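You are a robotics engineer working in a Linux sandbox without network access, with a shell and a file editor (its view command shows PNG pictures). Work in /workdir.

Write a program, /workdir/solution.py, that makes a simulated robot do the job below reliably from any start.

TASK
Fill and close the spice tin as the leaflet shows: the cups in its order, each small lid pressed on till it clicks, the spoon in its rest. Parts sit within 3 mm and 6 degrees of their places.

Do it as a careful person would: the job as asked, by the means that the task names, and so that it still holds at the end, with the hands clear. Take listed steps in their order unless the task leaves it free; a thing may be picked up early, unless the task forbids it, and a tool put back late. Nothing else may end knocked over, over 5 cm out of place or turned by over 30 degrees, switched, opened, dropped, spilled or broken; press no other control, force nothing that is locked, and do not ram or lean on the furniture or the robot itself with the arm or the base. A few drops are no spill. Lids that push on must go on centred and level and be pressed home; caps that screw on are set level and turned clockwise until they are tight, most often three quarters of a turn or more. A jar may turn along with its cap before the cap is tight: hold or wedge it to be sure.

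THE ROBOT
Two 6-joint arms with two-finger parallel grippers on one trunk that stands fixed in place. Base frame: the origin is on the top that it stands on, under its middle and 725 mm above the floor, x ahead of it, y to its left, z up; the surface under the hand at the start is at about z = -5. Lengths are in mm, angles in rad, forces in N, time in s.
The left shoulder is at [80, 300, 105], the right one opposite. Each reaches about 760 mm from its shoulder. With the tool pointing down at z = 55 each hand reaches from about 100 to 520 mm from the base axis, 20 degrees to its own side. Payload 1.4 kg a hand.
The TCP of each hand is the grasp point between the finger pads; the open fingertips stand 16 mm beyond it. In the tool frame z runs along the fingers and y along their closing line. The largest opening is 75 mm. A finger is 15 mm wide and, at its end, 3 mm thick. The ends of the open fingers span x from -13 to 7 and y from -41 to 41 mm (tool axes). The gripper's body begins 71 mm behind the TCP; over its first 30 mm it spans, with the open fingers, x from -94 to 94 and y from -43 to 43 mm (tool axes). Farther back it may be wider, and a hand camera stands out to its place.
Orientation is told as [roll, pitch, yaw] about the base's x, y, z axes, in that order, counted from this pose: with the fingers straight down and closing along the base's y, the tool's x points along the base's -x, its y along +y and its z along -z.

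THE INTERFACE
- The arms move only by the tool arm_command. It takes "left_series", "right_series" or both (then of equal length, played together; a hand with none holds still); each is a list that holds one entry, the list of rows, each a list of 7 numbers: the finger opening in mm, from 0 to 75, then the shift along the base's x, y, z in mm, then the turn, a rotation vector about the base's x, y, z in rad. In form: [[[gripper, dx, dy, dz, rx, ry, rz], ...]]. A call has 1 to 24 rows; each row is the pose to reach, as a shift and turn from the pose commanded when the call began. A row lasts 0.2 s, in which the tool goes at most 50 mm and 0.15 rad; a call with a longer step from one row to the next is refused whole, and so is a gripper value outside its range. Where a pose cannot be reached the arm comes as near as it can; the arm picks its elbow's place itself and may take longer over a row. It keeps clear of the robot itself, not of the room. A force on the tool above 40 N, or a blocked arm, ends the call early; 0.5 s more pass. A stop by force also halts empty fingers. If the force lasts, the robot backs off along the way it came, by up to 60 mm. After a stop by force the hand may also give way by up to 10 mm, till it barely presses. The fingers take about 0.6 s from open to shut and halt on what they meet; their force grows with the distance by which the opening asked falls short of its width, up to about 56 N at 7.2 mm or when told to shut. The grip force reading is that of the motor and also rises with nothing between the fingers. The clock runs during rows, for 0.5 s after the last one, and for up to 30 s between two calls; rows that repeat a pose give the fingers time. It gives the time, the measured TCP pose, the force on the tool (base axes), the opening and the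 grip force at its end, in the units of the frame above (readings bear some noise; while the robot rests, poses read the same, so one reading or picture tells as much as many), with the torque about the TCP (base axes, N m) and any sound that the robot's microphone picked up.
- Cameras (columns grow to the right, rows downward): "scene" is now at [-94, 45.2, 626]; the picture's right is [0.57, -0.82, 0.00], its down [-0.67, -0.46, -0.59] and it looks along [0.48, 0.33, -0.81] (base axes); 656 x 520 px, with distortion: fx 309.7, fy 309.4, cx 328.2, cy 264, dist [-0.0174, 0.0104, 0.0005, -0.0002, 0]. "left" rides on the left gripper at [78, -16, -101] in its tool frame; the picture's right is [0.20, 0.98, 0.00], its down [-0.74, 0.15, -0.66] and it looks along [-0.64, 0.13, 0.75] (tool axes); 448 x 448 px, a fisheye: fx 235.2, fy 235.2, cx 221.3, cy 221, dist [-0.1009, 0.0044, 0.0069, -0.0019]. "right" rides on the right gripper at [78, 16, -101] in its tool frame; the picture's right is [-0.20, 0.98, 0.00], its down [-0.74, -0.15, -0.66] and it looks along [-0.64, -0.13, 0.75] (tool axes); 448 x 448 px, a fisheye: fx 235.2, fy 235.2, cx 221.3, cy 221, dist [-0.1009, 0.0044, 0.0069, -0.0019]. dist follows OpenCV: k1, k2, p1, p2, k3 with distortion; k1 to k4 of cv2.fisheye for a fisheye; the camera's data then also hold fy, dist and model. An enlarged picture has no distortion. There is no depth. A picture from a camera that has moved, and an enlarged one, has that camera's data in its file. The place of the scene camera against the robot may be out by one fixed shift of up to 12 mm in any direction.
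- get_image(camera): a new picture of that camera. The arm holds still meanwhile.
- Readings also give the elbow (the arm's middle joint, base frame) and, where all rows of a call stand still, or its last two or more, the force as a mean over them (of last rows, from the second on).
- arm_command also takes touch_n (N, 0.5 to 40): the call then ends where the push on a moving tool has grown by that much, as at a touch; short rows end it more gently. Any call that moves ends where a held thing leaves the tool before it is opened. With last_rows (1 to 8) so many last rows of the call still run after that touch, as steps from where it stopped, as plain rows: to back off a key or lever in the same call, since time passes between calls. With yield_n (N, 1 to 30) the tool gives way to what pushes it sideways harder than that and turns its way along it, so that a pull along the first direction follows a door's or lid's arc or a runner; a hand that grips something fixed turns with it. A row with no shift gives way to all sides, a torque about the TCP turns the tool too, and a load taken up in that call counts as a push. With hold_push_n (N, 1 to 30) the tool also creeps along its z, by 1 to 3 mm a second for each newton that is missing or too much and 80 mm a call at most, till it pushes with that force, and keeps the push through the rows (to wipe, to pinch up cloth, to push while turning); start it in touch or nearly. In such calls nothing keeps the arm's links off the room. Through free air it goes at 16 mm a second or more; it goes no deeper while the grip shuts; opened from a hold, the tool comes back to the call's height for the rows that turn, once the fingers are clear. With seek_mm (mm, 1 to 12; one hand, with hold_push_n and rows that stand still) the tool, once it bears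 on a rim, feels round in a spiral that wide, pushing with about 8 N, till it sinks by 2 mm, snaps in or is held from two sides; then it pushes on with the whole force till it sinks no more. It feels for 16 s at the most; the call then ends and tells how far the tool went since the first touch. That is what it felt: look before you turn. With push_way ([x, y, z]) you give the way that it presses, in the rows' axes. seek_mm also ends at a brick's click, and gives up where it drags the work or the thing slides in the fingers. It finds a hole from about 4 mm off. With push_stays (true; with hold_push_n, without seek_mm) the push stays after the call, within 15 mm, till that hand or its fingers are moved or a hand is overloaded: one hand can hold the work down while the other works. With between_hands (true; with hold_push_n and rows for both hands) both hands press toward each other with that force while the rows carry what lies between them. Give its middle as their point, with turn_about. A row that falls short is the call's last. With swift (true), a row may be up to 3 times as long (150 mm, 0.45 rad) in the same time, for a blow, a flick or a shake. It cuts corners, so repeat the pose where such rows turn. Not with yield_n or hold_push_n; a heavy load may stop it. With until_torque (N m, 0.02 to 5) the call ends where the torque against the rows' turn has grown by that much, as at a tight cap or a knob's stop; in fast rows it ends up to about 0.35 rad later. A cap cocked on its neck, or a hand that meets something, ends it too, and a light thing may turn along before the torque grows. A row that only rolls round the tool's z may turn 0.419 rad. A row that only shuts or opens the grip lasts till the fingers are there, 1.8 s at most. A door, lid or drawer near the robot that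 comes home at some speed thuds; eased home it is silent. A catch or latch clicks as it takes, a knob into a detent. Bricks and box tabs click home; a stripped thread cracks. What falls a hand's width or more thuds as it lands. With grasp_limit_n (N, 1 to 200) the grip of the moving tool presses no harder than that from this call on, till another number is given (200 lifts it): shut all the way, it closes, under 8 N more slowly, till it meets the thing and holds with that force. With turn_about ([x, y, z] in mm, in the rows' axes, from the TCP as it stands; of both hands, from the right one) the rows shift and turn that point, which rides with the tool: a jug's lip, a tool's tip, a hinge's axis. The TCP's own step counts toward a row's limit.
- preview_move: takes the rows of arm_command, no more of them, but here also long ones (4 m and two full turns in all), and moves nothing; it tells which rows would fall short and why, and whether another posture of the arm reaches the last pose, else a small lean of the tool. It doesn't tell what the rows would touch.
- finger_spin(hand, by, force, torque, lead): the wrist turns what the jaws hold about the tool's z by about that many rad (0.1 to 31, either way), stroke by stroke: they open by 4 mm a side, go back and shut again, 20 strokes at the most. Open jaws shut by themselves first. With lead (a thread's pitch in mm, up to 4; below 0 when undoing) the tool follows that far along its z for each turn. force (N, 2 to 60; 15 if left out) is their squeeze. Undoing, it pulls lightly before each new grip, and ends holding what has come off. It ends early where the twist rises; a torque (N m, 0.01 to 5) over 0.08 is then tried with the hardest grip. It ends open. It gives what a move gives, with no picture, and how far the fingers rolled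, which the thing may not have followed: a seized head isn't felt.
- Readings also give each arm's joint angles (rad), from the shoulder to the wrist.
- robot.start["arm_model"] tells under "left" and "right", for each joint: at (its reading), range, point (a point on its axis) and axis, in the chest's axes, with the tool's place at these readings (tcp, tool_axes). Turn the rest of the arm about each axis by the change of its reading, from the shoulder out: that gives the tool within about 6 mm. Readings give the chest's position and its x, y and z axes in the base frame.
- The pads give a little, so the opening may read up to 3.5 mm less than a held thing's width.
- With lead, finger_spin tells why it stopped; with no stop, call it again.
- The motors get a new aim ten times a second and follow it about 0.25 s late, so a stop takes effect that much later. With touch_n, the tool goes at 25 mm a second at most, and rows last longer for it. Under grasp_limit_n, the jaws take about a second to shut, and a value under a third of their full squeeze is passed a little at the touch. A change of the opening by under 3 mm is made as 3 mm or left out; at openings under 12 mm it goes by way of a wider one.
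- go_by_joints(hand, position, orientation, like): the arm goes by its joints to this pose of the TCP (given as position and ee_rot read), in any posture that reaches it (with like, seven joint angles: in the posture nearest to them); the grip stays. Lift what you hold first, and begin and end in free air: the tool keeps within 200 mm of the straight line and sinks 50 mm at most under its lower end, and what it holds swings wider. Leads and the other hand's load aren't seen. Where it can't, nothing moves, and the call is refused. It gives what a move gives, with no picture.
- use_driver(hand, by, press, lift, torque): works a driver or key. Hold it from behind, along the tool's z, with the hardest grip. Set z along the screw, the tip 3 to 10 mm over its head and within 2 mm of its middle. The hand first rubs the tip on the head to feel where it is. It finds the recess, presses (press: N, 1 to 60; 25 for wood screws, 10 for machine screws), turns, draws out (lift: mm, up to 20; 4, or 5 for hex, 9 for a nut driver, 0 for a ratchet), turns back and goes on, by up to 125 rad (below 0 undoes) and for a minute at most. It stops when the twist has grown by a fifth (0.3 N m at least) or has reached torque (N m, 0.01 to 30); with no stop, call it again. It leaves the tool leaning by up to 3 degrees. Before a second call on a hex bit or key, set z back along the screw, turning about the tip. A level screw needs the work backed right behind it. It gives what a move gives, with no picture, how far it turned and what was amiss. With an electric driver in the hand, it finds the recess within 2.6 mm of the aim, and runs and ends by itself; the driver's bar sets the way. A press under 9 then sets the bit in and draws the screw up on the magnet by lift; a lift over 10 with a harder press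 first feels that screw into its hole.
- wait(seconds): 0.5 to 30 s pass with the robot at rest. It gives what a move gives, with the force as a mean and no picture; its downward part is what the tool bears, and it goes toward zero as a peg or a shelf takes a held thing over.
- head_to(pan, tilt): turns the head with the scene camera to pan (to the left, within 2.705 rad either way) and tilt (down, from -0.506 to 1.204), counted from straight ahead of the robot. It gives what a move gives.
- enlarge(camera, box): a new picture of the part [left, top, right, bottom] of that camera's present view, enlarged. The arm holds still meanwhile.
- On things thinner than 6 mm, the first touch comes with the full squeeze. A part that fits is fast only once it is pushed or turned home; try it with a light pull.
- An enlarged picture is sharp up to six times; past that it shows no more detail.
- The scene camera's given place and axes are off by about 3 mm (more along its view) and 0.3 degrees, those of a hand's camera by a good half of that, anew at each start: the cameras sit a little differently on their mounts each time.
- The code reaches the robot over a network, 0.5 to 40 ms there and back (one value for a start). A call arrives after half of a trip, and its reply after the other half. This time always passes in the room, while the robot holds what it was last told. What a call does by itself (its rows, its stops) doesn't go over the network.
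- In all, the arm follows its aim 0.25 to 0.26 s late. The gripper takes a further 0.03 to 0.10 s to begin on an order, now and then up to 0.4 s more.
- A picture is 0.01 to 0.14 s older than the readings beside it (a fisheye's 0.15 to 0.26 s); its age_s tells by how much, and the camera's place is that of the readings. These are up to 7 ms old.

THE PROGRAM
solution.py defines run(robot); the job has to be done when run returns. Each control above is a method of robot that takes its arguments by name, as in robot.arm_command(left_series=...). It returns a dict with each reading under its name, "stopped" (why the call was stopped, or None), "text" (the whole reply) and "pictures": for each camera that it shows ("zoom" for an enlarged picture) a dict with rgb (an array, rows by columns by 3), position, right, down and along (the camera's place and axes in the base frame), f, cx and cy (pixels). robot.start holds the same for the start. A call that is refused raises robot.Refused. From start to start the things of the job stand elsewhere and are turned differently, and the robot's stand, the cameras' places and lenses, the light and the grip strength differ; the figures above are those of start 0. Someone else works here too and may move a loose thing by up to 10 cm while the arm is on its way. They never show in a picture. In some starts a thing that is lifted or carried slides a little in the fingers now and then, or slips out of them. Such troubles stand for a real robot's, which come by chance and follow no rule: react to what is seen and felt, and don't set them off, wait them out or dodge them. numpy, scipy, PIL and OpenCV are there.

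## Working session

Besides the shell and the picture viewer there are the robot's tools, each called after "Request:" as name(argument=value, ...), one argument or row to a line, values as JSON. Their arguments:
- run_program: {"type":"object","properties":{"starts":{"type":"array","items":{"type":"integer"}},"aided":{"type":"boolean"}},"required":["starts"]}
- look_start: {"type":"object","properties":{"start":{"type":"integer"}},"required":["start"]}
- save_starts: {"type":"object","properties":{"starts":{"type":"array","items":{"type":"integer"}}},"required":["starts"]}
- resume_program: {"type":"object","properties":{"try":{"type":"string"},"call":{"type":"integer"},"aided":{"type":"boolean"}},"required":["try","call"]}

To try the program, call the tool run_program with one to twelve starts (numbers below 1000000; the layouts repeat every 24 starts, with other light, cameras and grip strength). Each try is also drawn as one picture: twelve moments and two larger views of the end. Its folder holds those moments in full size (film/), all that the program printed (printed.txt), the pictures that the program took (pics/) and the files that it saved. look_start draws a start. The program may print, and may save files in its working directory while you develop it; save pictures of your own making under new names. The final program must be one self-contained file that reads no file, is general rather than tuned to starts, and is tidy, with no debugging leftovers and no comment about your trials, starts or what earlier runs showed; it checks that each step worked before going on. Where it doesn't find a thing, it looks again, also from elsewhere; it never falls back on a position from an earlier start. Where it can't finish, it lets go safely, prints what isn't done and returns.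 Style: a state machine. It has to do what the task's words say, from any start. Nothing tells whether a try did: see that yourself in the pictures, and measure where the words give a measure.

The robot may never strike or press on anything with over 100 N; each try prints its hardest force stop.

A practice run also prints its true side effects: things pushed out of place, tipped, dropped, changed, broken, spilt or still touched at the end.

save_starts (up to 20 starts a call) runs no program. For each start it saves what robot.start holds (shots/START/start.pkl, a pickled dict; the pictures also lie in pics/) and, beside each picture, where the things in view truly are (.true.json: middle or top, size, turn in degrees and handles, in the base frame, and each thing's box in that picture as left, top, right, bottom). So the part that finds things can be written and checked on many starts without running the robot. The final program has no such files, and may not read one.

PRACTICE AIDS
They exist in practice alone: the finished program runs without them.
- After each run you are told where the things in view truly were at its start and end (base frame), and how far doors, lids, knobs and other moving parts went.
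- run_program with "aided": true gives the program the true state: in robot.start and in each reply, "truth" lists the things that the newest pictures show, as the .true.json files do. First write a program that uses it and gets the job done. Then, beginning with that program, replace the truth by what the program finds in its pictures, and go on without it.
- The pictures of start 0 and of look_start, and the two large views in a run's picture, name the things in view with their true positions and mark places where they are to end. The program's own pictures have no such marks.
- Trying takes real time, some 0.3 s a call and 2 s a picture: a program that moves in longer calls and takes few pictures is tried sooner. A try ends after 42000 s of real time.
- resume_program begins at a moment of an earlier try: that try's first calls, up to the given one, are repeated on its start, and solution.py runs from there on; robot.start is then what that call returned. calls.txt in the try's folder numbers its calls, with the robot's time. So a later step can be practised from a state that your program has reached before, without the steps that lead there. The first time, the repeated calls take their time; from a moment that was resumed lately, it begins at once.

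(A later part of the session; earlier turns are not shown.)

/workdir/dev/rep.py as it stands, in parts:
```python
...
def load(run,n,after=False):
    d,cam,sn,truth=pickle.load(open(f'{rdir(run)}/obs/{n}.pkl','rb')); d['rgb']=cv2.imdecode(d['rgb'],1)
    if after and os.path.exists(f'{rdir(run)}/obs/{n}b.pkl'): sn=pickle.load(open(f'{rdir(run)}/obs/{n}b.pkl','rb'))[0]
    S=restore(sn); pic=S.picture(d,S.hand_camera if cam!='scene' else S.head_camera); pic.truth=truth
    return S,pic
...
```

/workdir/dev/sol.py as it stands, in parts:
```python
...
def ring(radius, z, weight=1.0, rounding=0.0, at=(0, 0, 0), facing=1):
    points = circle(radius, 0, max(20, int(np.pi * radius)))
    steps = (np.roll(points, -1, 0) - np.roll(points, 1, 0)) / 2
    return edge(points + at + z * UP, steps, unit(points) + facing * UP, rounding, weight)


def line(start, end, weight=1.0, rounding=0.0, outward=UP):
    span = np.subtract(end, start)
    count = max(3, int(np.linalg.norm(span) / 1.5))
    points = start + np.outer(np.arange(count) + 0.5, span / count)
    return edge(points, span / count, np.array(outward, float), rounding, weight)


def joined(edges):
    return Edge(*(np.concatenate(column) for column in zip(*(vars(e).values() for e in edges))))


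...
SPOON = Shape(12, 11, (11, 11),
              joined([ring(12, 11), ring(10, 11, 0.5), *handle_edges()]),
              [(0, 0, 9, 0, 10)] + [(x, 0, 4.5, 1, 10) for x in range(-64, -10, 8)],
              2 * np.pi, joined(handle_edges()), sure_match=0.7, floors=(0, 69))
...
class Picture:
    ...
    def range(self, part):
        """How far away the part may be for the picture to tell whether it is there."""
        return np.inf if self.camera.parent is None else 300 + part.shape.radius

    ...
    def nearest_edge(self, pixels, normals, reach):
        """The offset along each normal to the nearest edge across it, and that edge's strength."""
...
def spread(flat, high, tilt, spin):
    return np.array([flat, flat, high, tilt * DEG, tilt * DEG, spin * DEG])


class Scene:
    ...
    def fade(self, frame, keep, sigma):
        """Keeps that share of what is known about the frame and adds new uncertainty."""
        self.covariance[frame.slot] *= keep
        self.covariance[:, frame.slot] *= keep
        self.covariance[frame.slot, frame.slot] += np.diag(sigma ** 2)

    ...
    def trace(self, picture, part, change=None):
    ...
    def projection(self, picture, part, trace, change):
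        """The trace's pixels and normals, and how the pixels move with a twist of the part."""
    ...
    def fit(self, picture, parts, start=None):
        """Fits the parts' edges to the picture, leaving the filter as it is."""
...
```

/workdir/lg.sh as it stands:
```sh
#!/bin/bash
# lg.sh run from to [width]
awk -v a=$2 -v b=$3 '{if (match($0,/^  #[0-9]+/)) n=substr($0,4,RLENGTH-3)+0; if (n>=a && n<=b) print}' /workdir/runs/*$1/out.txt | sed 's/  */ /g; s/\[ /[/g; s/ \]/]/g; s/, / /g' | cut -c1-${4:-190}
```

Request:
run_program(
  starts=[91,144,145,147,148,149,150,151,152,153,155,166],
  aided=true,
)

```text
start 91: the program ran to its end; ended at 769 s after 616 calls; force stops 0; side effects: none; picture: runs/034_start91/film.png
truly, at the start (base frame, mm): round spice tin middle [435.0, -285.0, 37.0], turned -53.0 degrees; salt cup middle [169.0, -82.0, 22.0], turned -53.0 degrees; turmeric cup middle [219.0, -150.0, 22.0], turned -53.0 degrees; chilli cup middle [119.0, -15.0, 22.0], turned -53.0 degrees; mustard cup middle [269.0, -217.0, 22.0], turned -53.0 degrees; fennel cup middle [238.0, -31.0, 22.0], turned -53.0 degrees; cumin cup middle [338.0, -166.0, 22.0], turned -53.0 degrees; rock salt cup middle [288.0, -98.0, 22.0], turned -53.0 degrees; big tin lid middle [699.0, -462.0, 22.0], turned -53.0 degrees; spice spoon middle [201.0, 47.0, 11.0], turned 37.0 degrees; small cup lid middle [446.0, -463.0, 16.0], turned -53.0 degrees; small cup lid middle [502.0, -421.0, 16.0], turned -53.0 degrees; small cup lid middle [496.0, -530.0, 16.0], turned -53.0 degrees; small cup lid middle [552.0, -489.0, 16.0], turned -53.0 degrees; small cup lid middle [546.0, -598.0, 16.0], turned -53.0 degrees; small cup lid middle [602.0, -556.0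, 16.0], turned -53.0 degrees
truly, at the end (base frame, mm): round spice tin middle [435.0, -285.0, 37.0], turned -54.0 degrees; fennel cup middle [375.0, -291.0, 26.0], turned -102.0 degrees; big tin lid middle [435.0, -284.0, 80.0], turned -54.0 degrees; spice spoon middle [393.0, -317.0, 79.0], turned -53.0 degrees; spice tin leaflet middle [664.0, -90.0, 129.0], turned -54.0 degrees
undone [] ['APPROACH>SEE@113', 'SEEK>SUR@115'] cpu 144

start 144: the program ran to its end; ended at 708 s after 551 calls; force stops 0; side effects: none; picture: runs/034_start144/film.png
truly, at the start (base frame, mm): round spice tin middle [268.0, 364.0, 38.0], turned -91.0 degrees; salt cup middle [182.0, 687.0, 23.0], turned -91.0 degrees; turmeric cup middle [180.0, 603.0, 23.0], turned -91.0 degrees; chilli cup middle [184.0, 771.0, 23.0], turned -91.0 degrees; mustard cup middle [178.0, 519.0, 23.0], turned -91.0 degrees; fennel cup middle [268.0, 685.0, 23.0], turned -91.0 degrees; cumin cup middle [264.0, 517.0, 23.0], turned -91.0 degrees; rock salt cup middle [266.0, 601.0, 23.0], turned -91.0 degrees; big tin lid middle [368.0, 62.0, 22.0], turned -91.0 degrees; spice spoon middle [287.0, 769.0, 11.0], turned -1.0 degrees; small cup lid middle [167.0, 216.0, 16.0], turned -91.0 degrees; small cup lid middle [237.0, 215.0, 16.0], turned -91.0 degrees; small cup lid middle [165.0, 132.0, 16.0], turned -91.0 degrees; small cup lid middle [235.0, 131.0, 16.0], turned -91.0 degrees; small cup lid middle [164.0, 48.0, 16.0], turned -91.0 degrees; small cup lid middle [234.0, 47.0, 16.0], turned -91.0 degrees
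truly, at the end (base frame, mm): round spice tin middle [268.0, 364.0, 38.0], turned -91.0 degrees; mustard cup middle [269.0, 425.0, 27.0], turned -39.0 degrees; fennel cup middle [217.0, 396.0, 27.0], turned 173.0 degrees; cumin cup middle [215.0, 337.0, 27.0], turned -99.0 degrees; rock salt cup middle [266.0, 305.0, 27.0], turned -76.0 degrees; big tin lid middle [268.0, 364.0, 80.0], turned -92.0 degrees; spice spoon middle [216.0, 367.0, 79.0], turned -92.0 degrees; small cup lid middle [268.0, 364.0, 49.0], turned -58.0 degrees; small cup lid middle [321.0, 392.0, 49.0], turned -18.0 degrees; orange t-shirt middle [330.0, -236.0, 28.0], its own corners (two of the hem, then the upper outer ends) [[251.0, -240.0, -2.0], [323.0, -232.0, -2.0], [379.0, -335.0, -2.0], [276.0, -159.0, -2.0]], the middle of its top edge [414.0, -259.0, 2.0], 21% lying open; green work board middle [303.0, 363.0, 1.0], turned -91.0 degrees; napkin middle [106.0, 950.0, -3.0], its own corners [[-26.0, 1087.0, -3.0], [-32.0, 827.0, -3.0], [231.0, 818.0, -3.0], [236.0, 1078.0, -2.0]], 100% lying open
undone [] ['APPROACH>SEE@154', 'CARRY>REC@252'] cpu 140

start 145: the program ran to its end; ended at 694 s after 553 calls; force stops 0; side effects: none; picture: runs/034_start145/film.png
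truly, at the start (base frame, mm): round spice tin middle [316.0, 338.0, 40.0], turned -102.0 degrees; salt cup middle [294.0, 672.0, 25.0], turned -102.0 degrees; turmeric cup middle [276.0, 590.0, 25.0], turned -102.0 degrees; chilli cup middle [311.0, 754.0, 25.0], turned -102.0 degrees; mustard cup middle [258.0, 508.0, 25.0], turned -102.0 degrees; fennel cup middle [378.0, 654.0, 25.0], turned -102.0 degrees; cumin cup middle [342.0, 489.0, 25.0], turned -102.0 degrees; rock salt cup middle [360.0, 571.0, 25.0], turned -102.0 degrees; big tin lid middle [357.0, 22.0, 25.0], turned -102.0 degrees; spice spoon middle [412.0, 732.0, 14.0], turned -12.0 degrees; small cup lid middle [189.0, 212.0, 19.0], turned -102.0 degrees; small cup lid middle [258.0, 198.0, 19.0], turned -102.0 degrees; small cup lid middle [172.0, 130.0, 19.0], turned -102.0 degrees; small cup lid middle [240.0, 115.0, 19.0], turned -102.0 degrees; small cup lid middle [154.0, 48.0, 19.0], turned -102.0 degrees; small cup lid middle [222.0, 33.0, 19.0], turned -102.0 degrees
truly, at the end (base frame, mm): round spice tin middle [316.0, 338.0, 40.0], turned -102.0 degrees; salt cup middle [316.0, 338.0, 29.0], turned -162.0 degrees; turmeric cup middle [361.0, 297.0, 29.0], turned 148.0 degrees; chilli cup middle [374.0, 355.0, 29.0], turned -162.0 degrees; mustard cup middle [329.0, 397.0, 29.0], turned -52.0 degrees; fennel cup middle [272.0, 379.0, 29.0], turned 168.0 degrees; rock salt cup middle [302.0, 279.0, 29.0], turned 163.0 degrees; big tin lid middle [318.0, 339.0, 83.0], turned -103.0 degrees; spice spoon middle [268.0, 350.0, 82.0], turned -103.0 degrees; small cup lid middle [329.0, 397.0, 52.0], turned -113.0 degrees; small cup lid middle [316.0, 338.0, 52.0], turned -16.0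 degrees; small cup lid middle [374.0, 355.0, 52.0], turned -42.0 degrees; orange t-shirt middle [245.0, -257.0, 31.0], its own corners (two of the hem, then the upper outer ends) [[167.0, -244.0, 1.0], [239.0, -252.0, 1.0], [271.0, -364.0, 0.0], [209.0, -170.0, 0.0]], the middle of its top edge [321.0, -298.0, 4.0], 21% lying open; green work board middle [350.0, 331.0, 4.0], turned -102.0 degrees; napkin middle [285.0, 949.0, 0.0], its own corners [[185.0, 1112.0, 0.0], [123.0, 859.0, 0.0], [378.0, 793.0, 0.0], [440.0, 1045.0, 1.0]], 100% lying open
undone [] [] cpu 126

start 147: the program ran to its end; ended at 686 s after 526 calls; force stops 0; side effects: none; picture: runs/034_start147/film.png
truly, at the start (base frame, mm): round spice tin middle [297.0, 372.0, 37.0], turned -98.0 degrees; salt cup middle [250.0, 702.0, 22.0], turned -98.0 degrees; turmeric cup middle [238.0, 619.0, 22.0], turned -98.0 degrees; chilli cup middle [262.0, 786.0, 22.0], turned -98.0 degrees; mustard cup middle [226.0, 536.0, 22.0], turned -98.0 degrees; fennel cup middle [335.0, 690.0, 22.0], turned -98.0 degrees; cumin cup middle [312.0, 524.0, 22.0], turned -98.0 degrees; rock salt cup middle [323.0, 607.0, 22.0], turned -98.0 degrees; big tin lid middle [361.0, 60.0, 21.0], turned -98.0 degrees; spice spoon middle [364.0, 771.0, 10.0], turned -8.0 degrees; small cup lid middle [180.0, 237.0, 15.0], turned -98.0 degrees; small cup lid middle [250.0, 227.0, 15.0], turned -98.0 degrees; small cup lid middle [169.0, 153.0, 15.0], turned -98.0 degrees; small cup lid middle [238.0, 144.0, 15.0], turned -98.0 degrees; small cup lid middle [157.0, 70.0, 15.0], turned -98.0 degrees; small cup lid middle [226.0, 60.0, 15.0], turned -98.0 degrees
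truly, at the end (base frame, mm): round spice tin middle [297.0, 372.0, 37.0], turned -98.0 degrees; turmeric cup middle [345.0, 334.0, 26.0], turned 150.0 degrees; mustard cup middle [306.0, 431.0, 26.0], turned -50.0 degrees; fennel cup middle [250.0, 408.0, 26.0], turned 165.0 degrees; cumin cup middle [243.0, 348.0, 26.0], turned -141.0 degrees; rock salt cup middle [290.0, 313.0, 26.0], turned -157.0 degrees; big tin lid middle [298.0, 372.0, 79.0], turned -98.0 degrees; spice spoon middle [246.0, 380.0, 78.0], turned -97.0 degrees; small cup lid middle [297.0, 371.0, 48.0], turned -70.0 degrees; small cup lid middle [354.0, 394.0, 48.0], turned -41.0 degrees; orange t-shirt middle [272.0, -235.0, 27.0], its own corners (two of the hem, then the upper outer ends) [[193.0, -228.0, -3.0], [265.0, -230.0, -3.0], [306.0, -339.0, -3.0], [229.0, -151.0, -3.0]], the middle of its top edge [351.0, -269.0, 1.0], 21% lying open; green work board middle [332.0, 367.0, 0.0], turned -98.0 degrees; napkin middle [219.0, 971.0, -4.0], its own corners [[107.0, 1125.0, -4.0], [65.0, 869.0, -4.0], [324.0, 822.0, -4.0], [366.0, 1079.0, -3.0]], 100% lying open
undone [] ['GRASP>REC@47', 'CARRY>REC@189', 'CARRY>REC@343'] cpu 139

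start 148: the program ran to its end; ended at 656 s after 530 calls; force stops 0; side effects: none; picture: runs/034_start148/film.png
truly, at the start (base frame, mm): round spice tin middle [303.0, 321.0, 34.0], turned -100.0 degrees; salt cup middle [270.0, 654.0, 19.0], turned -100.0 degrees; turmeric cup middle [255.0, 571.0, 19.0], turned -100.0 degrees; chilli cup middle [285.0, 736.0, 19.0], turned -100.0 degrees; mustard cup middle [239.0, 488.0, 19.0], turned -100.0 degrees; fennel cup middle [355.0, 638.0, 19.0], turned -100.0 degrees; cumin cup middle [324.0, 473.0, 19.0], turned -100.0 degrees; rock salt cup middle [339.0, 555.0, 19.0], turned -100.0 degrees; big tin lid middle [354.0, 7.0, 18.0], turned -100.0 degrees; spice spoon middle [387.0, 717.0, 7.0], turned -10.0 degrees; small cup lid middle [181.0, 191.0, 12.0], turned -100.0 degrees; small cup lid middle [249.0, 178.0, 12.0], turned -100.0 degrees; small cup lid middle [165.0, 109.0, 12.0], turned -100.0 degrees; small cup lid middle [234.0, 96.0, 12.0], turned -100.0 degrees; small cup lid middle [150.0, 26.0, 12.0], turned -100.0 degrees; small cup lid middle [219.0, 13.0, 12.0], turned -100.0 degrees
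truly, at the end (base frame, mm): round spice tin middle [303.0, 321.0, 34.0], turned -100.0 degrees; salt cup middle [303.0, 321.0, 23.0], turned -166.0 degrees; turmeric cup middle [349.0, 281.0, 23.0], turned 159.0 degrees; chilli cup middle [359.0, 340.0, 23.0], turned -151.0 degrees; mustard cup middle [314.0, 380.0, 23.0], turned -50.0 degrees; fennel cup middle [258.0, 360.0, 23.0], turned 169.0 degrees; cumin cup middle [247.0, 301.0, 23.0], turned -131.0 degrees; rock salt cup middle [292.0, 263.0, 23.0], turned -87.0 degrees; big tin lid middle [304.0, 322.0, 76.0], turned -100.0 degrees; spice spoon middle [253.0, 332.0, 75.0], turned -101.0 degrees; small cup lid middle [303.0, 321.0, 45.0], turned -22.0 degrees; small cup lid middle [359.0, 340.0, 45.0], turned -32.0 degrees; orange t-shirt middle [250.0, -257.0, 25.0], its own corners (two of the hem, then the upper outer ends) [[172.0, -247.0, -6.0], [244.0, -252.0, -6.0], [280.0, -363.0, -6.0], [211.0, -171.0, -6.0]], the middle of its top edge [328.0, -295.0, -2.0], 21% lying open; green work board middle [338.0, 315.0, -3.0], turned -100.0 degrees; napkin middle [249.0, 949.0, -7.0], its own corners [[144.0, 1109.0, -7.0], [91.0, 854.0, -7.0], [347.0, 797.0, -7.0], [401.0, 1051.0, -6.0]], 100% lying open
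undone [] [] cpu 125

start 149: the program ran to its end; ended at 617 s after 476 calls; force stops 0; side effects: none; picture: runs/034_start149/film.png
truly, at the start (base frame, mm): round spice tin middle [280.0, 341.0, 38.0], turned -93.0 degrees; salt cup middle [202.0, 666.0, 23.0], turned -93.0 degrees; turmeric cup middle [198.0, 582.0, 23.0], turned -93.0 degrees; chilli cup middle [206.0, 750.0, 23.0], turned -93.0 degrees; mustard cup middle [194.0, 498.0, 23.0], turned -93.0 degrees; fennel cup middle [288.0, 662.0, 23.0], turned -93.0 degrees; cumin cup middle [280.0, 494.0, 23.0], turned -93.0 degrees; rock salt cup middle [284.0, 578.0, 23.0], turned -93.0 degrees; big tin lid middle [373.0, 36.0, 22.0], turned -93.0 degrees; spice spoon middle [309.0, 745.0, 11.0], turned -3.0 degrees; small cup lid middle [176.0, 196.0, 16.0], turned -93.0 degrees; small cup lid middle [246.0, 192.0, 16.0], turned -93.0 degrees; small cup lid middle [172.0, 112.0, 16.0], turned -93.0 degrees; small cup lid middle [242.0, 108.0, 16.0], turned -93.0 degrees; small cup lid middle [168.0, 28.0, 16.0], turned -93.0 degrees; small cup lid middle [238.0, 25.0, 16.0], turned -93.0 degrees
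truly, at the end (base frame, mm): round spice tin middle [280.0, 341.0, 38.0], turned -93.0 degrees; turmeric cup middle [330.0, 308.0, 27.0], turned 157.0 degrees; mustard cup middle [283.0, 401.0, 27.0], turned -19.0 degrees; fennel cup middle [230.0, 373.0, 27.0], turned 177.0 degrees; cumin cup middle [226.0, 313.0, 27.0], turned -133.0 degrees; rock salt cup middle [277.0, 282.0, 27.0], turned -128.0 degrees; big tin lid middle [281.0, 341.0, 80.0], turned -93.0 degrees; spice spoon middle [229.0, 344.0, 79.0], turned -93.0 degrees; small cup lid middle [281.0, 340.0, 49.0], turned -14.0 degrees; small cup lid middle [333.0, 369.0, 49.0], turned -26.0 degrees; orange t-shirt middle [326.0, -255.0, 28.0], its own corners (two of the hem, then the upper outer ends) [[247.0, -257.0, -2.0], [319.0, -251.0, -2.0], [372.0, -355.0, -2.0], [274.0, -176.0, -2.0]], the middle of its top edge [409.0, -280.0, 1.0], 21% lying open; green work board middle [315.0, 339.0, 1.0], turned -93.0 degrees; napkin middle [136.0, 937.0, -3.0], its own corners [[7.0, 1078.0, -3.0], [-6.0, 818.0, -3.0], [257.0, 801.0, -3.0], [270.0, 1061.0, -2.0]], 100% lying open
undone [] [] cpu 120

start 150: the program ran to its end; ended at 679 s after 518 calls; force stops 0; side effects: none; picture: runs/034_start150/film.png
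truly, at the start (base frame, mm): round spice tin middle [281.0, 346.0, 32.0], turned -96.0 degrees; salt cup middle [221.0, 675.0, 17.0], turned -96.0 degrees; turmeric cup middle [212.0, 591.0, 17.0], turned -96.0 degrees; chilli cup middle [230.0, 759.0, 17.0], turned -96.0 degrees; mustard cup middle [204.0, 508.0, 17.0], turned -96.0 degrees; fennel cup middle [307.0, 666.0, 17.0], turned -96.0 degrees; cumin cup middle [289.0, 499.0, 17.0], turned -96.0 degrees; rock salt cup middle [298.0, 583.0, 17.0], turned -96.0 degrees; big tin lid middle [356.0, 37.0, 16.0], turned -96.0 degrees; spice spoon middle [332.0, 748.0, 5.0], turned -6.0 degrees; small cup lid middle [169.0, 207.0, 10.0], turned -96.0 degrees; small cup lid middle [238.0, 200.0, 10.0], turned -96.0 degrees; small cup lid middle [160.0, 123.0, 10.0], turned -96.0 degrees; small cup lid middle [230.0, 116.0, 10.0], turned -96.0 degrees; small cup lid middle [151.0, 40.0, 10.0], turned -96.0 degrees; small cup lid middle [221.0, 33.0, 10.0], turned -96.0 degrees
truly, at the end (base frame, mm): round spice tin middle [281.0, 346.0, 32.0], turned -96.0 degrees; mustard cup middle [287.0, 406.0, 21.0], turned -32.0 degrees; fennel cup middle [232.0, 381.0, 21.0], turned 171.0 degrees; cumin cup middle [226.0, 321.0, 21.0], turned -123.0 degrees; rock salt cup middle [274.0, 287.0, 21.0], turned -88.0 degrees; big tin lid middle [281.0, 346.0, 74.0], turned -96.0 degrees; spice spoon middle [229.0, 352.0, 73.0], turned -96.0 degrees; small cup lid middle [281.0, 346.0, 44.0], turned -18.0 degrees; small cup lid middle [335.0, 370.0, 44.0], turned -29.0 degrees; orange t-shirt middle [292.0, -238.0, 23.0], its own corners (two of the hem, then the upper outer ends) [[213.0, -235.0, -8.0], [285.0, -233.0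, -8.0], [332.0, -340.0, -8.0], [244.0, -156.0, -8.0]], the middle of its top edge [373.0, -268.0, -4.0], 21% lying open; green work board middle [315.0, 343.0, -5.0], turned -96.0 degrees; napkin middle [167.0, 962.0, -9.0], its own corners [[46.0, 1110.0, -9.0], [19.0, 851.0, -9.0], [280.0, 821.0, -9.0], [307.0, 1079.0, -7.0]], 100% lying open
undone [] ['GRASP>REC@156', 'CARRY>REC@447'] cpu 137

start 151: the program ran to its end; ended at 635 s after 503 calls; force stops 0; side effects: none; picture: runs/034_start151/film.png
truly, at the start (base frame, mm): round spice tin middle [325.0, 351.0, 40.0], turned -102.0 degrees; salt cup middle [302.0, 684.0, 25.0], turned -102.0 degrees; turmeric cup middle [284.0, 602.0, 25.0], turned -102.0 degrees; chilli cup middle [320.0, 766.0, 25.0], turned -102.0 degrees; mustard cup middle [267.0, 520.0, 25.0], turned -102.0 degrees; fennel cup middle [386.0, 666.0, 25.0], turned -102.0 degrees; cumin cup middle [351.0, 502.0, 25.0], turned -102.0 degrees; rock salt cup middle [368.0, 584.0, 25.0], turned -102.0 degrees; big tin lid middle [367.0, 35.0, 24.0], turned -102.0 degrees; spice spoon middle [420.0, 745.0, 13.0], turned -12.0 degrees; small cup lid middle [199.0, 225.0, 18.0], turned -102.0 degrees; small cup lid middle [267.0, 210.0, 18.0], turned -102.0 degrees; small cup lid middle [181.0, 143.0, 18.0], turned -102.0 degrees; small cup lid middle [250.0, 128.0, 18.0], turned -102.0 degrees; small cup lid middle [164.0, 60.0, 18.0], turned -102.0 degrees; small cup lid middle [232.0, 46.0, 18.0], turned -102.0 degrees
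truly, at the end (base frame, mm): round spice tin middle [325.0, 351.0, 40.0], turned -102.0 degrees; salt cup middle [326.0, 351.0, 29.0], turned -160.0 degrees; turmeric cup middle [370.0, 310.0, 29.0], turned 145.0 degrees; chilli cup middle [383.0, 368.0, 29.0], turned -160.0 degrees; mustard cup middle [337.0, 410.0, 29.0], turned -54.0 degrees; fennel cup middle [281.0, 391.0, 29.0], turned 171.0 degrees; cumin cup middle [268.0, 333.0, 29.0], turned -144.0 degrees; rock salt cup middle [312.0, 292.0, 29.0], turned 5.0 degrees; big tin lid middle [325.0, 351.0, 82.0], turned -102.0 degrees; spice spoon middle [275.0, 363.0, 81.0], turned -102.0 degrees; small cup lid middle [326.0, 351.0, 51.0], turned -75.0 degrees; small cup lid middle [383.0, 368.0, 51.0], turned -40.0 degrees; orange t-shirt middle [255.0, -243.0, 31.0], its own corners (two of the hem, then the upper outer ends) [[177.0, -231.0, 0.0], [249.0, -238.0, 0.0], [282.0, -350.0, 0.0], [217.0, -157.0, 0.0]], the middle of its top edge [332.0, -283.0, 4.0], 21% lying open; green work board middle [360.0, 343.0, 3.0], turned -102.0 degrees; napkin middle [277.0, 963.0, -1.0], its own corners [[175.0, 1125.0, -1.0], [117.0, 871.0, -1.0], [373.0, 809.0, -1.0], [431.0, 1062.0, 0.0]], 100% lying open
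undone [] [] cpu 123

start 152: the program ran to its end; ended at 671 s after 524 calls; force stops 0; side effects: none; picture: runs/034_start152/film.png
truly, at the start (base frame, mm): round spice tin middle [286.0, 302.0, 39.0], turned -102.0 degrees; salt cup middle [261.0, 636.0, 24.0], turned -102.0 degrees; turmeric cup middle [244.0, 554.0, 24.0], turned -102.0 degrees; chilli cup middle [279.0, 718.0, 24.0], turned -102.0 degrees; mustard cup middle [227.0, 471.0, 24.0], turned -102.0 degrees; fennel cup middle [345.0, 618.0, 24.0], turned -102.0 degrees; cumin cup middle [311.0, 454.0, 24.0], turned -102.0 degrees; rock salt cup middle [328.0, 536.0, 24.0], turned -102.0 degrees; big tin lid middle [329.0, -13.0, 24.0], turned -102.0 degrees; small cup lid middle [160.0, 176.0, 18.0], turned -102.0 degrees; small cup lid middle [229.0, 161.0, 18.0], turned -102.0 degrees; small cup lid middle [143.0, 93.0, 18.0], turned -102.0 degrees; small cup lid middle [211.0, 79.0, 18.0], turned -102.0 degrees; small cup lid middle [125.0, 11.0, 18.0], turned -102.0 degrees; small cup lid middle [194.0, -3.0, 18.0], turned -102.0 degrees; small cup lid middle [108.0, -71.0, 18.0], turned -102.0 degrees
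truly, at the end (base frame, mm): round spice tin middle [286.0, 302.0, 39.0], turned -102.0 degrees; salt cup middle [287.0, 302.0, 28.0], turned -171.0 degrees; turmeric cup middle [330.0, 262.0, 28.0], turned 148.0 degrees; chilli cup middle [343.0, 320.0, 28.0], turned -162.0 degrees; mustard cup middle [298.0, 362.0, 28.0], turned -56.0 degrees; fennel cup middle [241.0, 342.0, 28.0], turned 169.0 degrees; rock salt cup middle [273.0, 244.0, 28.0], turned -127.0 degrees; big tin lid middle [286.0, 303.0, 82.0], turned -102.0 degrees; spice spoon middle [234.0, 313.0, 81.0], turned -101.0 degrees; small cup lid middle [298.0, 362.0, 51.0], turned -96.0 degrees; small cup lid middle [287.0, 302.0, 51.0], turned -27.0 degrees; orange t-shirt middle [221.0, -264.0, 30.0], its own corners (two of the hem, then the upper outer ends) [[143.0, -251.0, -1.0], [215.0, -259.0, -1.0], [247.0, -371.0, -1.0], [184.0, -177.0, -1.0]], the middle of its top edge [297.0, -305.0, 3.0], 21% lying open; green work board middle [320.0, 295.0, 3.0], turned -102.0 degrees; napkin middle [259.0, 942.0, -1.0], its own corners [[159.0, 1105.0, -1.0], [97.0, 852.0, -1.0], [352.0, 786.0, -1.0], [413.0, 1039.0, 0.0]], 100% lying open
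undone [] [] cpu 126

start 153: the program ran to its end; ended at 637 s after 504 calls; force stops 0; side effects: none; picture: runs/034_start153/film.png
truly, at the start (base frame, mm): round spice tin middle [262.0, 275.0, 32.0], turned -98.0 degrees; salt cup middle [217.0, 606.0, 17.0], turned -98.0 degrees; turmeric cup middle [204.0, 522.0, 17.0], turned -98.0 degrees; chilli cup middle [229.0, 689.0, 17.0], turned -98.0 degrees; mustard cup middle [192.0, 439.0, 17.0], turned -98.0 degrees; fennel cup middle [302.0, 593.0, 17.0], turned -98.0 degrees; cumin cup middle [278.0, 427.0, 17.0], turned -98.0 degrees; rock salt cup middle [290.0, 510.0, 17.0], turned -98.0 degrees; big tin lid middle [325.0, -38.0, 17.0], turned -98.0 degrees; spice spoon middle [331.0, 674.0, 6.0], turned -8.0 degrees; small cup lid middle [145.0, 140.0, 11.0], turned -98.0 degrees; small cup lid middle [214.0, 130.0, 11.0], turned -98.0 degrees; small cup lid middle [133.0, 57.0, 11.0], turned -98.0 degrees; small cup lid middle [202.0, 47.0, 11.0], turned -98.0 degrees; small cup lid middle [121.0, -26.0, 11.0], turned -98.0 degrees; small cup lid middle [190.0, -36.0, 11.0], turned -98.0 degrees
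truly, at the end (base frame, mm): round spice tin middle [263.0, 274.0, 32.0], turned -98.0 degrees; salt cup middle [262.0, 275.0, 21.0], turned -179.0 degrees; turmeric cup middle [310.0, 237.0, 21.0], turned 151.0 degrees; mustard cup middle [271.0, 334.0, 21.0], turned -2.0 degrees; fennel cup middle [215.0, 311.0, 21.0], turned 153.0 degrees; cumin cup middle [207.0, 252.0, 21.0], turned -138.0 degrees; rock salt cup middle [255.0, 216.0, 21.0], turned -83.0 degrees; big tin lid middle [264.0, 275.0, 75.0], turned -98.0 degrees; spice spoon middle [212.0, 283.0, 74.0], turned -98.0 degrees; orange t-shirt middle [244.0, -326.0, 23.0], its own corners (two of the hem, then the upper outer ends) [[165.0, -320.0, -7.0], [238.0, -321.0, -7.0], [280.0, -430.0, -8.0], [200.0, -243.0, -8.0]], the middle of its top edge [324.0, -360.0, -4.0], 21% lying open; napkin middle [174.0, 878.0, -8.0], its own corners [[60.0, 1032.0, -8.0], [21.0, 774.0, -8.0], [281.0, 732.0, -8.0], [319.0, 989.0, -7.0]], 100% lying open; green work board middle [297.0, 269.0, -4.0], turned -98.0 degrees
undone [] ['CARRY>REC@110', 'APPROACH>SEE@337'] cpu 128

start 155: the program ran to its end; ended at 673 s after 547 calls; force stops 0; side effects: none; picture: runs/034_start155/film.png
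truly, at the start (base frame, mm): round spice tin middle [278.0, 291.0, 35.0], turned -97.0 degrees; salt cup middle [222.0, 620.0, 20.0], turned -97.0 degrees; turmeric cup middle [212.0, 537.0, 20.0], turned -97.0 degrees; chilli cup middle [231.0, 704.0, 20.0], turned -97.0 degrees; mustard cup middle [203.0, 453.0, 20.0], turned -97.0 degrees; fennel cup middle [307.0, 611.0, 20.0], turned -97.0 degrees; cumin cup middle [288.0, 444.0, 20.0], turned -97.0 degrees; rock salt cup middle [298.0, 527.0, 20.0], turned -97.0 degrees; big tin lid middle [350.0, -19.0, 20.0], turned -97.0 degrees; spice spoon middle [334.0, 692.0, 9.0], turned -7.0 degrees; small cup lid middle [164.0, 153.0, 14.0], turned -97.0 degrees; small cup lid middle [234.0, 145.0, 14.0], turned -97.0 degrees; small cup lid middle [155.0, 69.0, 14.0], turned -97.0 degrees; small cup lid middle [224.0, 61.0, 14.0], turned -97.0 degrees; small cup lid middle [145.0, -14.0, 14.0], turned -97.0 degrees; small cup lid middle [215.0, -22.0, 14.0], turned -97.0 degrees
truly, at the end (base frame, mm): round spice tin middle [278.0, 291.0, 35.0], turned -97.0 degrees; salt cup middle [278.0, 290.0, 24.0], turned -171.0 degrees; turmeric cup middle [326.0, 255.0, 24.0], turned 158.0 degrees; chilli cup middle [333.0, 316.0, 24.0], turned -155.0 degrees; mustard cup middle [284.0, 351.0, 24.0], turned -13.0 degrees; fennel cup middle [230.0, 325.0, 24.0], turned 178.0 degrees; cumin cup middle [224.0, 267.0, 24.0], turned -126.0 degrees; rock salt cup middle [271.0, 232.0, 24.0], turned -82.0 degrees; big tin lid middle [279.0, 291.0, 78.0], turned -96.0 degrees; spice spoon middle [226.0, 297.0, 77.0], turned -96.0 degrees; small cup lid middle [278.0, 290.0, 47.0], turned -26.0 degrees; orange t-shirt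 middle [264.0, -315.0, 26.0], its own corners (two of the hem, then the upper outer ends) [[185.0, -311.0, -4.0], [257.0, -311.0, -4.0], [301.0, -419.0, -5.0], [219.0, -233.0, -5.0]], the middle of its top edge [344.0, -348.0, -1.0], 21% lying open; napkin middle [178.0, 888.0, -5.0], its own corners [[62.0, 1040.0, -5.0], [26.0, 782.0, -5.0], [287.0, 743.0, -5.0], [322.0, 1001.0, -4.0]], 100% lying open; green work board middle [312.0, 287.0, -1.0], turned -97.0 degrees
undone [] ['APPROACH>SEE@333'] cpu 123

start 166: the program ran to its end; ended at 659 s after 548 calls; force stops 0; side effects: none; picture: runs/034_start166/film.png
truly, at the start (base frame, mm): round spice tin middle [255.0, 390.0, 37.0], turned -92.0 degrees; salt cup middle [170.0, 714.0, 22.0], turned -92.0 degrees; turmeric cup middle [168.0, 630.0, 22.0], turned -92.0 degrees; chilli cup middle [172.0, 798.0, 22.0], turned -92.0 degrees; mustard cup middle [166.0, 546.0, 22.0], turned -92.0 degrees; fennel cup middle [256.0, 711.0, 22.0], turned -92.0 degrees; cumin cup middle [252.0, 543.0, 22.0], turned -92.0 degrees; rock salt cup middle [254.0, 627.0, 22.0], turned -92.0 degrees; big tin lid middle [353.0, 87.0, 22.0], turned -92.0 degrees; spice spoon middle [275.0, 795.0, 11.0], turned -2.0 degrees; small cup lid middle [154.0, 243.0, 16.0], turned -92.0 degrees; small cup lid middle [223.0, 241.0, 16.0], turned -92.0 degrees; small cup lid middle [151.0, 159.0, 16.0], turned -92.0 degrees; small cup lid middle [221.0, 157.0, 16.0], turned -92.0 degrees; small cup lid middle [149.0, 75.0, 16.0], turned -92.0 degrees; small cup lid middle [219.0, 73.0, 16.0], turned -92.0 degrees
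truly, at the end (base frame, mm): round spice tin middle [254.0, 390.0, 37.0], turned -92.0 degrees; cumin cup middle [202.0, 362.0, 26.0], turned -103.0 degrees; rock salt cup middle [253.0, 330.0, 26.0], turned -128.0 degrees; big tin lid middle [254.0, 391.0, 80.0], turned -92.0 degrees; spice spoon middle [201.0, 394.0, 79.0], turned -92.0 degrees; small cup lid middle [254.0, 390.0, 49.0], turned 1.0 degrees; small cup lid middle [308.0, 419.0, 49.0], turned -28.0 degrees; orange t-shirt middle [295.0, -207.0, 28.0], its own corners (two of the hem, then the upper outer ends) [[215.0, -209.0, -2.0], [288.0, -202.0, -2.0], [341.0, -306.0, -3.0], [242.0, -128.0, -3.0]], the middle of its top edge [378.0, -231.0, 1.0], 21% lying open; green work board middle [290.0, 389.0, 1.0], turned -92.0 degrees; napkin middle [95.0, 983.0, -3.0], its own corners [[-35.0, 1123.0, -3.0], [-46.0, 863.0, -3.0], [217.0, 849.0, -3.0], [227.0, 1109.0, -2.0]], 100% lying open
undone [] [] cpu 129
```

```bash
cd /workdir; python3 dev/ev.py 034 | cut -c1-130 | grep "^==\|^ true\|@[0-9]* [A-Z]" ; df -h /workdir | tail -1
```

```text
== 034_start144 The tin is filled and closed.
   @252 CARRY, lid of the salt cup: a move ended early: stopped in row 7 (left hand): the held thing left the tool; th
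 true 0.0 1.0 1.2 0.4 1.4 2.2 1.2 big 0.0 -1 spoon (-0.1+1.2j) 0.0
== 034_start145 The tin is filled and closed.
 true 0.0 0.6 1.8 0.9 1.6 1.9 1.0 big 2.2 -1 spoon (0.8-0.5j) 0.0
== 034_start147 The tin is filled and closed.
   @47 GRASP, salt cup: it has slid in the fingers
   @189 CARRY, cumin cup: a move ended early: stopped in row 5 (left hand): the held thing left the tool; the commande
   @343 CARRY, lid of the turmeric cup: a move ended early: stopped in row 4 (left hand): the held thing left the tool
 true 1.0 0.8 1.4 1.3 1.4 2.2 1.0 big 1.0 0 spoon (-0.6+0.7j) 1.0
== 034_start148 The tin is filled and closed.
 true 0.0 0.6 1.6 1.4 1.2 0.6 1.1 big 1.4 0 spoon 1j -1.0
== 034_start149 The tin is filled and closed.
 true 1.4 0.2 0.9 0.5 0.9 0.9 0.8 big 1.0 0 spoon (-0.1+0.3j) 0.0
== 034_start150 The tin is filled and closed.
   @156 GRASP, rock salt cup: a move ended early: stopped in row 5 (left hand): the held thing left the tool; the comm
   @447 CARRY, big lid: a move ended early: stopped in row 12 (left hand): the held thing left the tool; the commanded
 true 0.0 0.4 0.9 0.9 1.0 0.6 0.5 big 0.0 0 spoon (-0.3+0.5j) 0.0
== 034_start151 The tin is filled and closed.
 true 1.0 0.6 1.8 0.9 0.6 0.5 0.6 big 0.0 0 spoon (0.6+1.3j) 0.0
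== 034_start152 The tin is filled and closed.
 true 1.0 1.4 0.5 0.6 0.9 1.2 0.4 big 1.0 0 spoon (-0.9-1j) 1.0
== 034_start153 The tin is filled and closed.
   @110 CARRY, chilli cup: a move ended early: stopped in row 6 (left hand): the held thing left the tool; the command
 true 1.4 0.7 0.6 0.3 1.5 0.6 0.7 big 1.4 0 spoon (-0.6+0.7j) 0.0
== 034_start155 The tin is filled and closed.
 true 1.0 1.4 1.6 0.1 0.6 1.4 2.1 big 1.0 1 spoon (-1.3+0.4j) 0.0
== 034_start166 The tin is filled and closed.
 true 0.0 0.9 1.3 2.1 1.1 1.0 0.8 big 1.0 0 spoon (-1.1+1.1j) 0.0
== 034_start91 The tin is filled and closed.
 true 1.0 0.5 1.8 0.7 0.6 0.6 0.4 big 1.0 0 spoon (-1.4-2j) 1.0
/dev/vda        252G   22G   60G  27% /
```

```bash
cd /workdir; sed -n 1,60p dev/ev.py | cut -c1-220 | grep -n "true\|truth\|json" ; ls runs/034_start145 | head -20; ./lg.sh 034_start145 505 528 170
```

```text
41:        print(' true',*['%.1f'%abs(c(k)-c('round')-(0 if b is None else 60*u*np.exp(1j*np.radians(b)))) for k,b in B.items()],'big %.1f %d'%(abs(c('big')-c('round')),yaw('big')-yaw('round')),'spoon',np.round((c('spice')-
calls.txt
film
film.png
obs
out.txt
pics
printed.txt
solution.py
texts.txt
 #505 L B:86 seat[0. 0.2 10.6 -0.1 -0.1 0.1] hand[-0.5 -0.1 0.2 -0.1 0.3 -0.]
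 #506 S T:77 B:93 seat[-0.2 0.1 10.5 -0. -0. 0.1] hand[-0.5 -0.2 0.2 -0.1 0.4 -0.]
SET_DOWN big lid cpu117
 #507 t622 6r g0 [0.1 -0. -15.5 0. 0. -0.1] p [314.5 338.4 96.2] F [0.3 0.9 12.1] o 26.7 
 #508 L B:85 seat[0.7 -0.3 -0.9 -0. 0.3 0.2] hand[-0.3 -0.1 0.2 -0.3 0.9 0.]
 #509 S B:91 seat[0.8 0.1 -0.4 -0. 0.4 0.1] hand[-0.3 -0.1 0.3 -0.3 0.9 0.]
RELEASE big lid cpu118
 #510 t625 2r g40 [0. 0. 0. 0. 0. 0.] p [314.6 338.4 97.0] F [0.2 0.6 0.2] o 39.7 
 #511 t627 9r g40 [0.4 -0.1 48. 0. 0. -0.] p [315.8 338.2 139.7] F [-1.2 -0.1 -0.5] o 39.7 
CHECK big lid cpu118
 #512 L B:90 seat[0.8 -0.1 -0.1 -0. -0.2 0.1]
CHOOSE cpu118
APPROACH spoon cpu118
 #513 t638 19r g60 [85.8 388. -76.3 -6.4 -29.3 20.2] p [400.1 724.8 61.7] F [1.4 3.3 0.2] o 59.7 
 #514 L S:93 hand[-22.2 4.2 -25.2 -7. -0.6 -7.1]
 plan lean 45 tip [-32.4 0. 5.1] open 60 yaw -2 skew 10
 stopover [353.1 564.9 0. 0. 0. -32.]
GRASP spoon cpu124
 #515 t639 5r g60 [1.4 2.7 -29.5 -0. -0.6 -0.] p [404.1 728.9 36.7] F [0.1 0.2 0.2] o 59.7 
 #516 L S:93 hand[-8.1 0.2 -4.8 -7.4 0.5 -6.7]
 #517 t641 3r g60 [-2.6 -1.5 -8.5 -0.4 0.5 0.] p [401.4 727.8 26.9] F [-1.6 -3.4 -0.8] o 59.7 
 #518 L S:94 hand[0.5 2.2 0.3 -7.1 0. -7.1]
 #519 t645 4r g0 [0. 0. 0. 0. 0. 0.] p [401.5 727.5 25.8] F [0.0 -0.1 0.6] o 11.2 
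 #520 t647 5r g0 [0.1 -0.2 12. 0. 0. 0.] p [401.2 727.7 37.6] F [-0.1 -0.3 -1.1] o 11.1 
 #521 L S:89 seat[178.6 409.3 -56.7 -0.2 0.4 100.9] hand[1.7 -0.4 1. 0.2 0.1 0.2]
PUT_BACK spoon cpu124
 #522 t652 20r g0 [-76.7 -140.7 -1.4 -0.8 -0.5 -30.3] p [324.2 586.4 36.6] F [-0.2 -0.2 1.7] o 11.1 
 #523 t653 5r g0 [0.2 0.8 -10.4 -0.2 0.1 0.5] p [325.0 587.6 27.0] F [-0.4 -0.3 0.8] o 11.1 
 #524 t654 2r g19 [0. 0. 0. 0. 0. 0.] p [324.6 587.8 26.5] F [0.2 0.6 0.6] o 19.1 
 #525 t657 9r g19 [0.6 -0.8 47.9 -0. 0. -0.] p [326.2 587.5 72.5] F [0.1 -0.1 -0.3] o 19.1 
SEEK spoon cpu124
 #526 L S:86 B:87 hand[-31.1 -2.4 -31.9 -0.4 0. -1.2]
 #527 S B:90 S:95 hand[-31.2 -2.4 -31.6 -0.4 0.1 -1.2]
CHOOSE cpu125
APPROACH spoon cpu125
 #528 t662 22r g60 [7.3 -6.2 62.6 -12.9 30.8 120.1] p [333.0 580.1 137.4] F [-2.6 -2.9 -2.4] o 60.5 
```

```bash
cd /workdir; sed -n 28,42p dev/ev.py | cut -c1-330
```

```text
            v=np.array(m.group(1).split(),float)
            if prev is not None and st!='GRASP' and np.abs(v-prev)[:5].max()>1.2: ev.append(f'@{n} slid {name} {(v-prev).round(1)}')
            prev=v
        m=re.search(r'slide (\d+) gap (\S+)',l)
        if m and float(m.group(2))<6: gaps.append(m.group(1)+':'+m.group(2))
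    print(' snap',snap,'maxF',{k[:5]:'%.0f@%d'%v for k,v in mx.items() if v[0]>12}, 'miss',miss); print(' check',*chk); print(' slide:gap',*gaps)
    for e in ev[:-1]: print('  ',e)
    T={}
    for l in open(d+'/texts.txt'):
        if l.startswith('[{'):
            for t in eval(l): T[t['name'].split()[0]]=t
    if T:
        c=lambda k:complex(*T[k]['centre'][:2]); yaw=lambda k:[v for q,v in T[k].items() if 'turn' in q or 'yaw' in q][0]; u=np.exp(1j*np.radians(yaw('round')+90))
        print(' true',*['%.1f'%abs(c(k)-c('round')-(0 if b is None else 60*u*np.exp(1j*np.radians(b)))) for k,b in B.items()],'big %.1f %d'%(abs(c('big')-c('round')),yaw('big')-yaw('round')),'spoon',np.round((c('spice')-c('big'))/np.exp(1j*np.radians(yaw('big')+90))+52,1),yaw('spice')-yaw('big'))
```

```bash
cd /workdir; cat > dev/t47.py <<'E'
import glob,numpy as np
B=dict(salt=None,mustard=90,chilli=30,turmeric=-30,rock=-90,cumin=-150,fennel=150)
R=[]
for d in sorted(glob.glob('runs/02[014]_*')+glob.glob('runs/03[124]_*')):
    if 'filled and closed' not in open(d+'/out.txt').read(): continue
    T={}
    for l in open(d+'/texts.txt'):
        if l.startswith('[{'):
            for t in eval(l): T[t['name'].split()[0]]=t
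    if not T: continue
    c=lambda k:complex(*T[k]['centre'][:2]); yaw=lambda k:[v for q,v in T[k].items() if 'turn' in q or 'yaw' in q][0]; u=np.exp(1j*np.radians(yaw('round')+90))
    R.append([(c(k)-c('round'))/u-(0 if b is None else 60*np.exp(1j*np.radians(b))) for k,b in B.items()]+[(c('big')-c('round'))/u,(c('spice')-c('big'))/np.exp(1j*np.radians(yaw('big')+90))+52,(c('spice')-c('round'))/u+52])
R=np.array(R); print(len(R))
for k,r in zip([*B,'big','spoon/big','spoon/tin'],R.T): print(k,r.mean().round(2),'sd %.2f %.2f'%(r.real.std(),r.imag.std()),'top',np.sort(abs(r))[-4:].round(1))
E
python3 dev/t47.py
```

```text
49
salt (0.29+0.07j) sd 0.67 0.61 top [1.4 1.4 1.4 1.4]
mustard (-0.12+0.3j) sd 0.83 0.55 top [1.6 1.7 1.8 1.8]
chilli (0.05+0.26j) sd 0.79 0.91 top [1.8 2.  2.1 2.5]
turmeric (0.04-0.13j) sd 0.74 0.77 top [1.8 1.9 2.  2.1]
rock (-0.09+0.45j) sd 0.78 0.54 top [1.6 1.8 2.1 2.2]
cumin (0.51+0.15j) sd 0.65 0.80 top [2.  2.  2.2 2.2]
fennel (0.15-0.44j) sd 0.61 0.89 top [2.1 2.2 2.2 2.8]
big (0.45+0.46j) sd 0.62 0.53 top [1.4 2.  2.  2.2]
spoon/big (-0.2+0.3j) sd 0.67 0.93 top [1.8 2.3 2.4 2.7]
spoon/tin (0.26+0.51j) sd 0.96 1.13 top [2.3 2.3 2.4 3.1]
```

```bash
cd /workdir; cat > dev/t48.py <<'E'
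import glob,re,numpy as np
G={}
for d in sorted(glob.glob('runs/02[014]_*')+glob.glob('runs/03[124]_*')):
    o=open(d+'/out.txt').read()
    if 'filled and closed' not in o: continue
    T={}
    for l in open(d+'/texts.txt'):
        if l.startswith('[{'):
            for t in eval(l): T[t['name'].split()[0]]=t
    if not T: continue
    c=lambda k:complex(*T[k]['centre'][:2]); yaw=lambda k:[v for q,v in T[k].items() if 'turn' in q or 'yaw' in q][0]; u=np.exp(1j*np.radians(yaw('big')+90))
    side=1 if c('round').imag>0 else -1
    tip=float(re.findall(r'plan lean \d+ tip \[\s*(\S+)',o)[-1])
    def seat(txt,i):
        e=np.array(re.findall(r'seat\[(.*?)\]',txt)[i].split(),float); return complex(e[0],side*e[1])/u
    tr=(c('spice')-c('big'))/u+52
    G.setdefault((side,tip>0),[]).append((tr,seat(o.split('CHECK spoon')[-1],0),seat(o.split('RELEASE spoon')[-2],-1),seat(o.split('SET_DOWN spoon')[-2],-1)))
for k,v in G.items():
    v=np.array(v); print(k,len(v),'true/check/set/align mean',v.mean(0).round(2),'sd y',v.imag.std(0).round(2),'sd(true-check)',(v[:,0]-v[:,1]).imag.std().round(2))
E
python3 dev/t48.py; cd dev; python3 rep.py 3 448 032_start43:629a 032_start43:636a 034_start149:475a
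```

```text
(1, True) 46 true/check/set/align mean [-0.15+0.45j  0.11+0.12j -0.19+0.11j -0.02+0.01j] sd y [0.72 0.67 0.65 0.33] sd(true-check) 0.58
(-1, False) 3 true/check/set/align mean [-0.85-2.1j  -0.44-1.16j -0.38-0.01j -0.17+0.05j] sd y [0.38 0.28 0.29 0.26] sd(true-check) 0.58
```

View /workdir/pics/a.png

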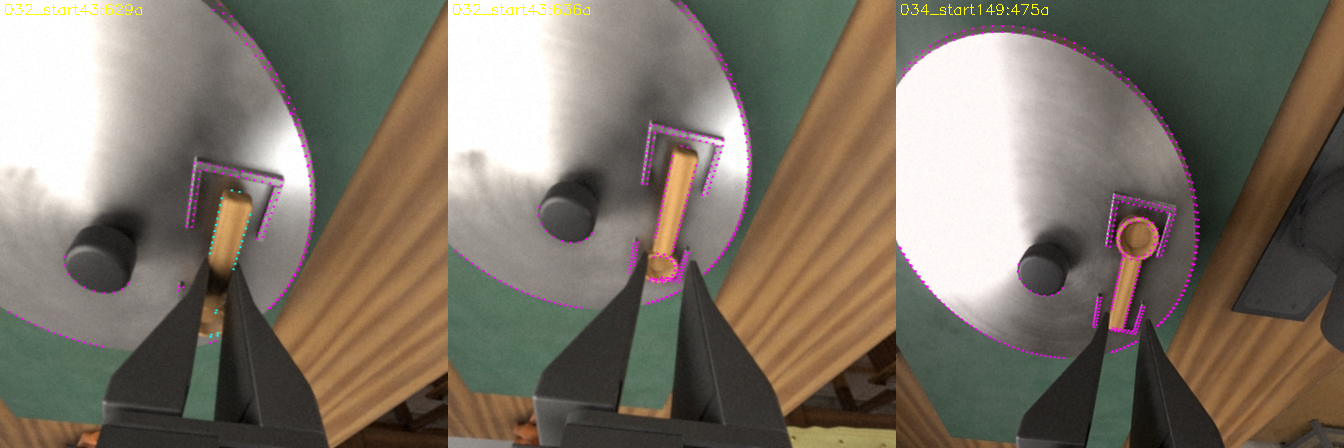

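```bash
cd /workdir/dev; cat > t49.py <<'E'
from rep import *
import re,sol
from scipy.optimize import minimize
def model(w,end,top,r):
    edges=[]
    for rise,z in((-1,r),(1,top-r)):
        edges+=[line((-end+r+1,(w-r)*s,z),(-14,(w-r)*s,z),1.0,r,(0,s,rise)) for s in(-1,1)]
        edges.append(line((-end+r,-3,z),(-end+r,3,z),2.0,r,(-1,0,rise)))
    return joined([ring(12,11),ring(10,11,0.5),*edges])
obs=[]
for run in('032_start43','032_start19','034_start91','033_start67','034_start149','034_start145','034_start153','034_start166'):
    t=open(f'../runs/{run}/out.txt').read().split('APPROACH spoon')[-1].split(' g0 ')[0]
    ns=[int(n) for n in re.findall(r'#(\d+) [LR] ',t)]
    obs+=[(run,n,*load(run,n,True)) for n in (ns[0],ns[-1])]
def score(p):
    SPOON.edges=model(*p); tot=[]
    for run,n,S,pic in obs:
        sp=S.parts[-1]; c=S.covariance.copy(); S.fade(sp,1,spread(2,1,0.1,1)); f=S.fit(pic,[sp],np.zeros(len(c))); S.covariance=c
        tr=S.trace(pic,sp,f.change); px,nr,_=S.projection(pic,sp,tr,f.change); off,st=pic.nearest_edge(px,nr,3)
        tot.append(np.average(np.exp(-(off/0.8)**2),weights=tr.weight))
    return np.mean(tot[:8]),np.mean(tot[8:])
np.set_printoptions(precision=3)
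base=[5.5,70,11.4,2]
for it in range(2):
  for i,vals in enumerate(([5,5.5,5.75,6,6.25,6.5],[68,69,70,71,72],[8,9,10,11,11.4,12],[1,1.5,2,2.5,3])):
    sc={v:score(base[:i]+[v]+base[i+1:]) for v in vals}; base[i]=max(sc,key=lambda v:sum(sc[v])); print(i,' '.join('%g:%.2f/%.2f'%(v,*s) for v,s in sc.items()))
print(base)
r=minimize(lambda p:-sum(score(p)),[6,70,10,2],method='Nelder-Mead',options=dict(maxfev=90)); print(r.x,score(r.x))
E
OMP_NUM_THREADS=1 python3 t49.py
```

```text
0 5:0.62/0.56 5.5:0.73/0.75 5.75:0.86/0.82 6:0.83/0.76 6.25:0.64/0.64 6.5:0.59/0.58
1 68:0.84/0.79 69:0.84/0.83 70:0.86/0.82 71:0.78/0.79 72:0.81/0.79
2 8:0.71/0.74 9:0.74/0.77 10:0.79/0.80 11:0.85/0.82 11.4:0.86/0.82 12:0.88/0.79
3 1:0.87/0.78 1.5:0.87/0.80 2:0.86/0.82 2.5:0.84/0.82 3:0.81/0.83
0 5:0.62/0.56 5.5:0.73/0.75 5.75:0.86/0.82 6:0.83/0.76 6.25:0.64/0.64 6.5:0.59/0.58
1 68:0.84/0.79 69:0.84/0.83 70:0.86/0.82 71:0.78/0.79 72:0.81/0.79
2 8:0.71/0.74 9:0.74/0.77 10:0.79/0.80 11:0.85/0.82 11.4:0.86/0.82 12:0.88/0.79
3 1:0.87/0.78 1.5:0.87/0.80 2:0.86/0.82 2.5:0.84/0.82 3:0.81/0.83
[5.75, 70, 11.4, 2]
[ 5.85  69.935 10.987  2.059] (np.float64(0.8780487521735942), np.float64(0.8245832662568479))
```

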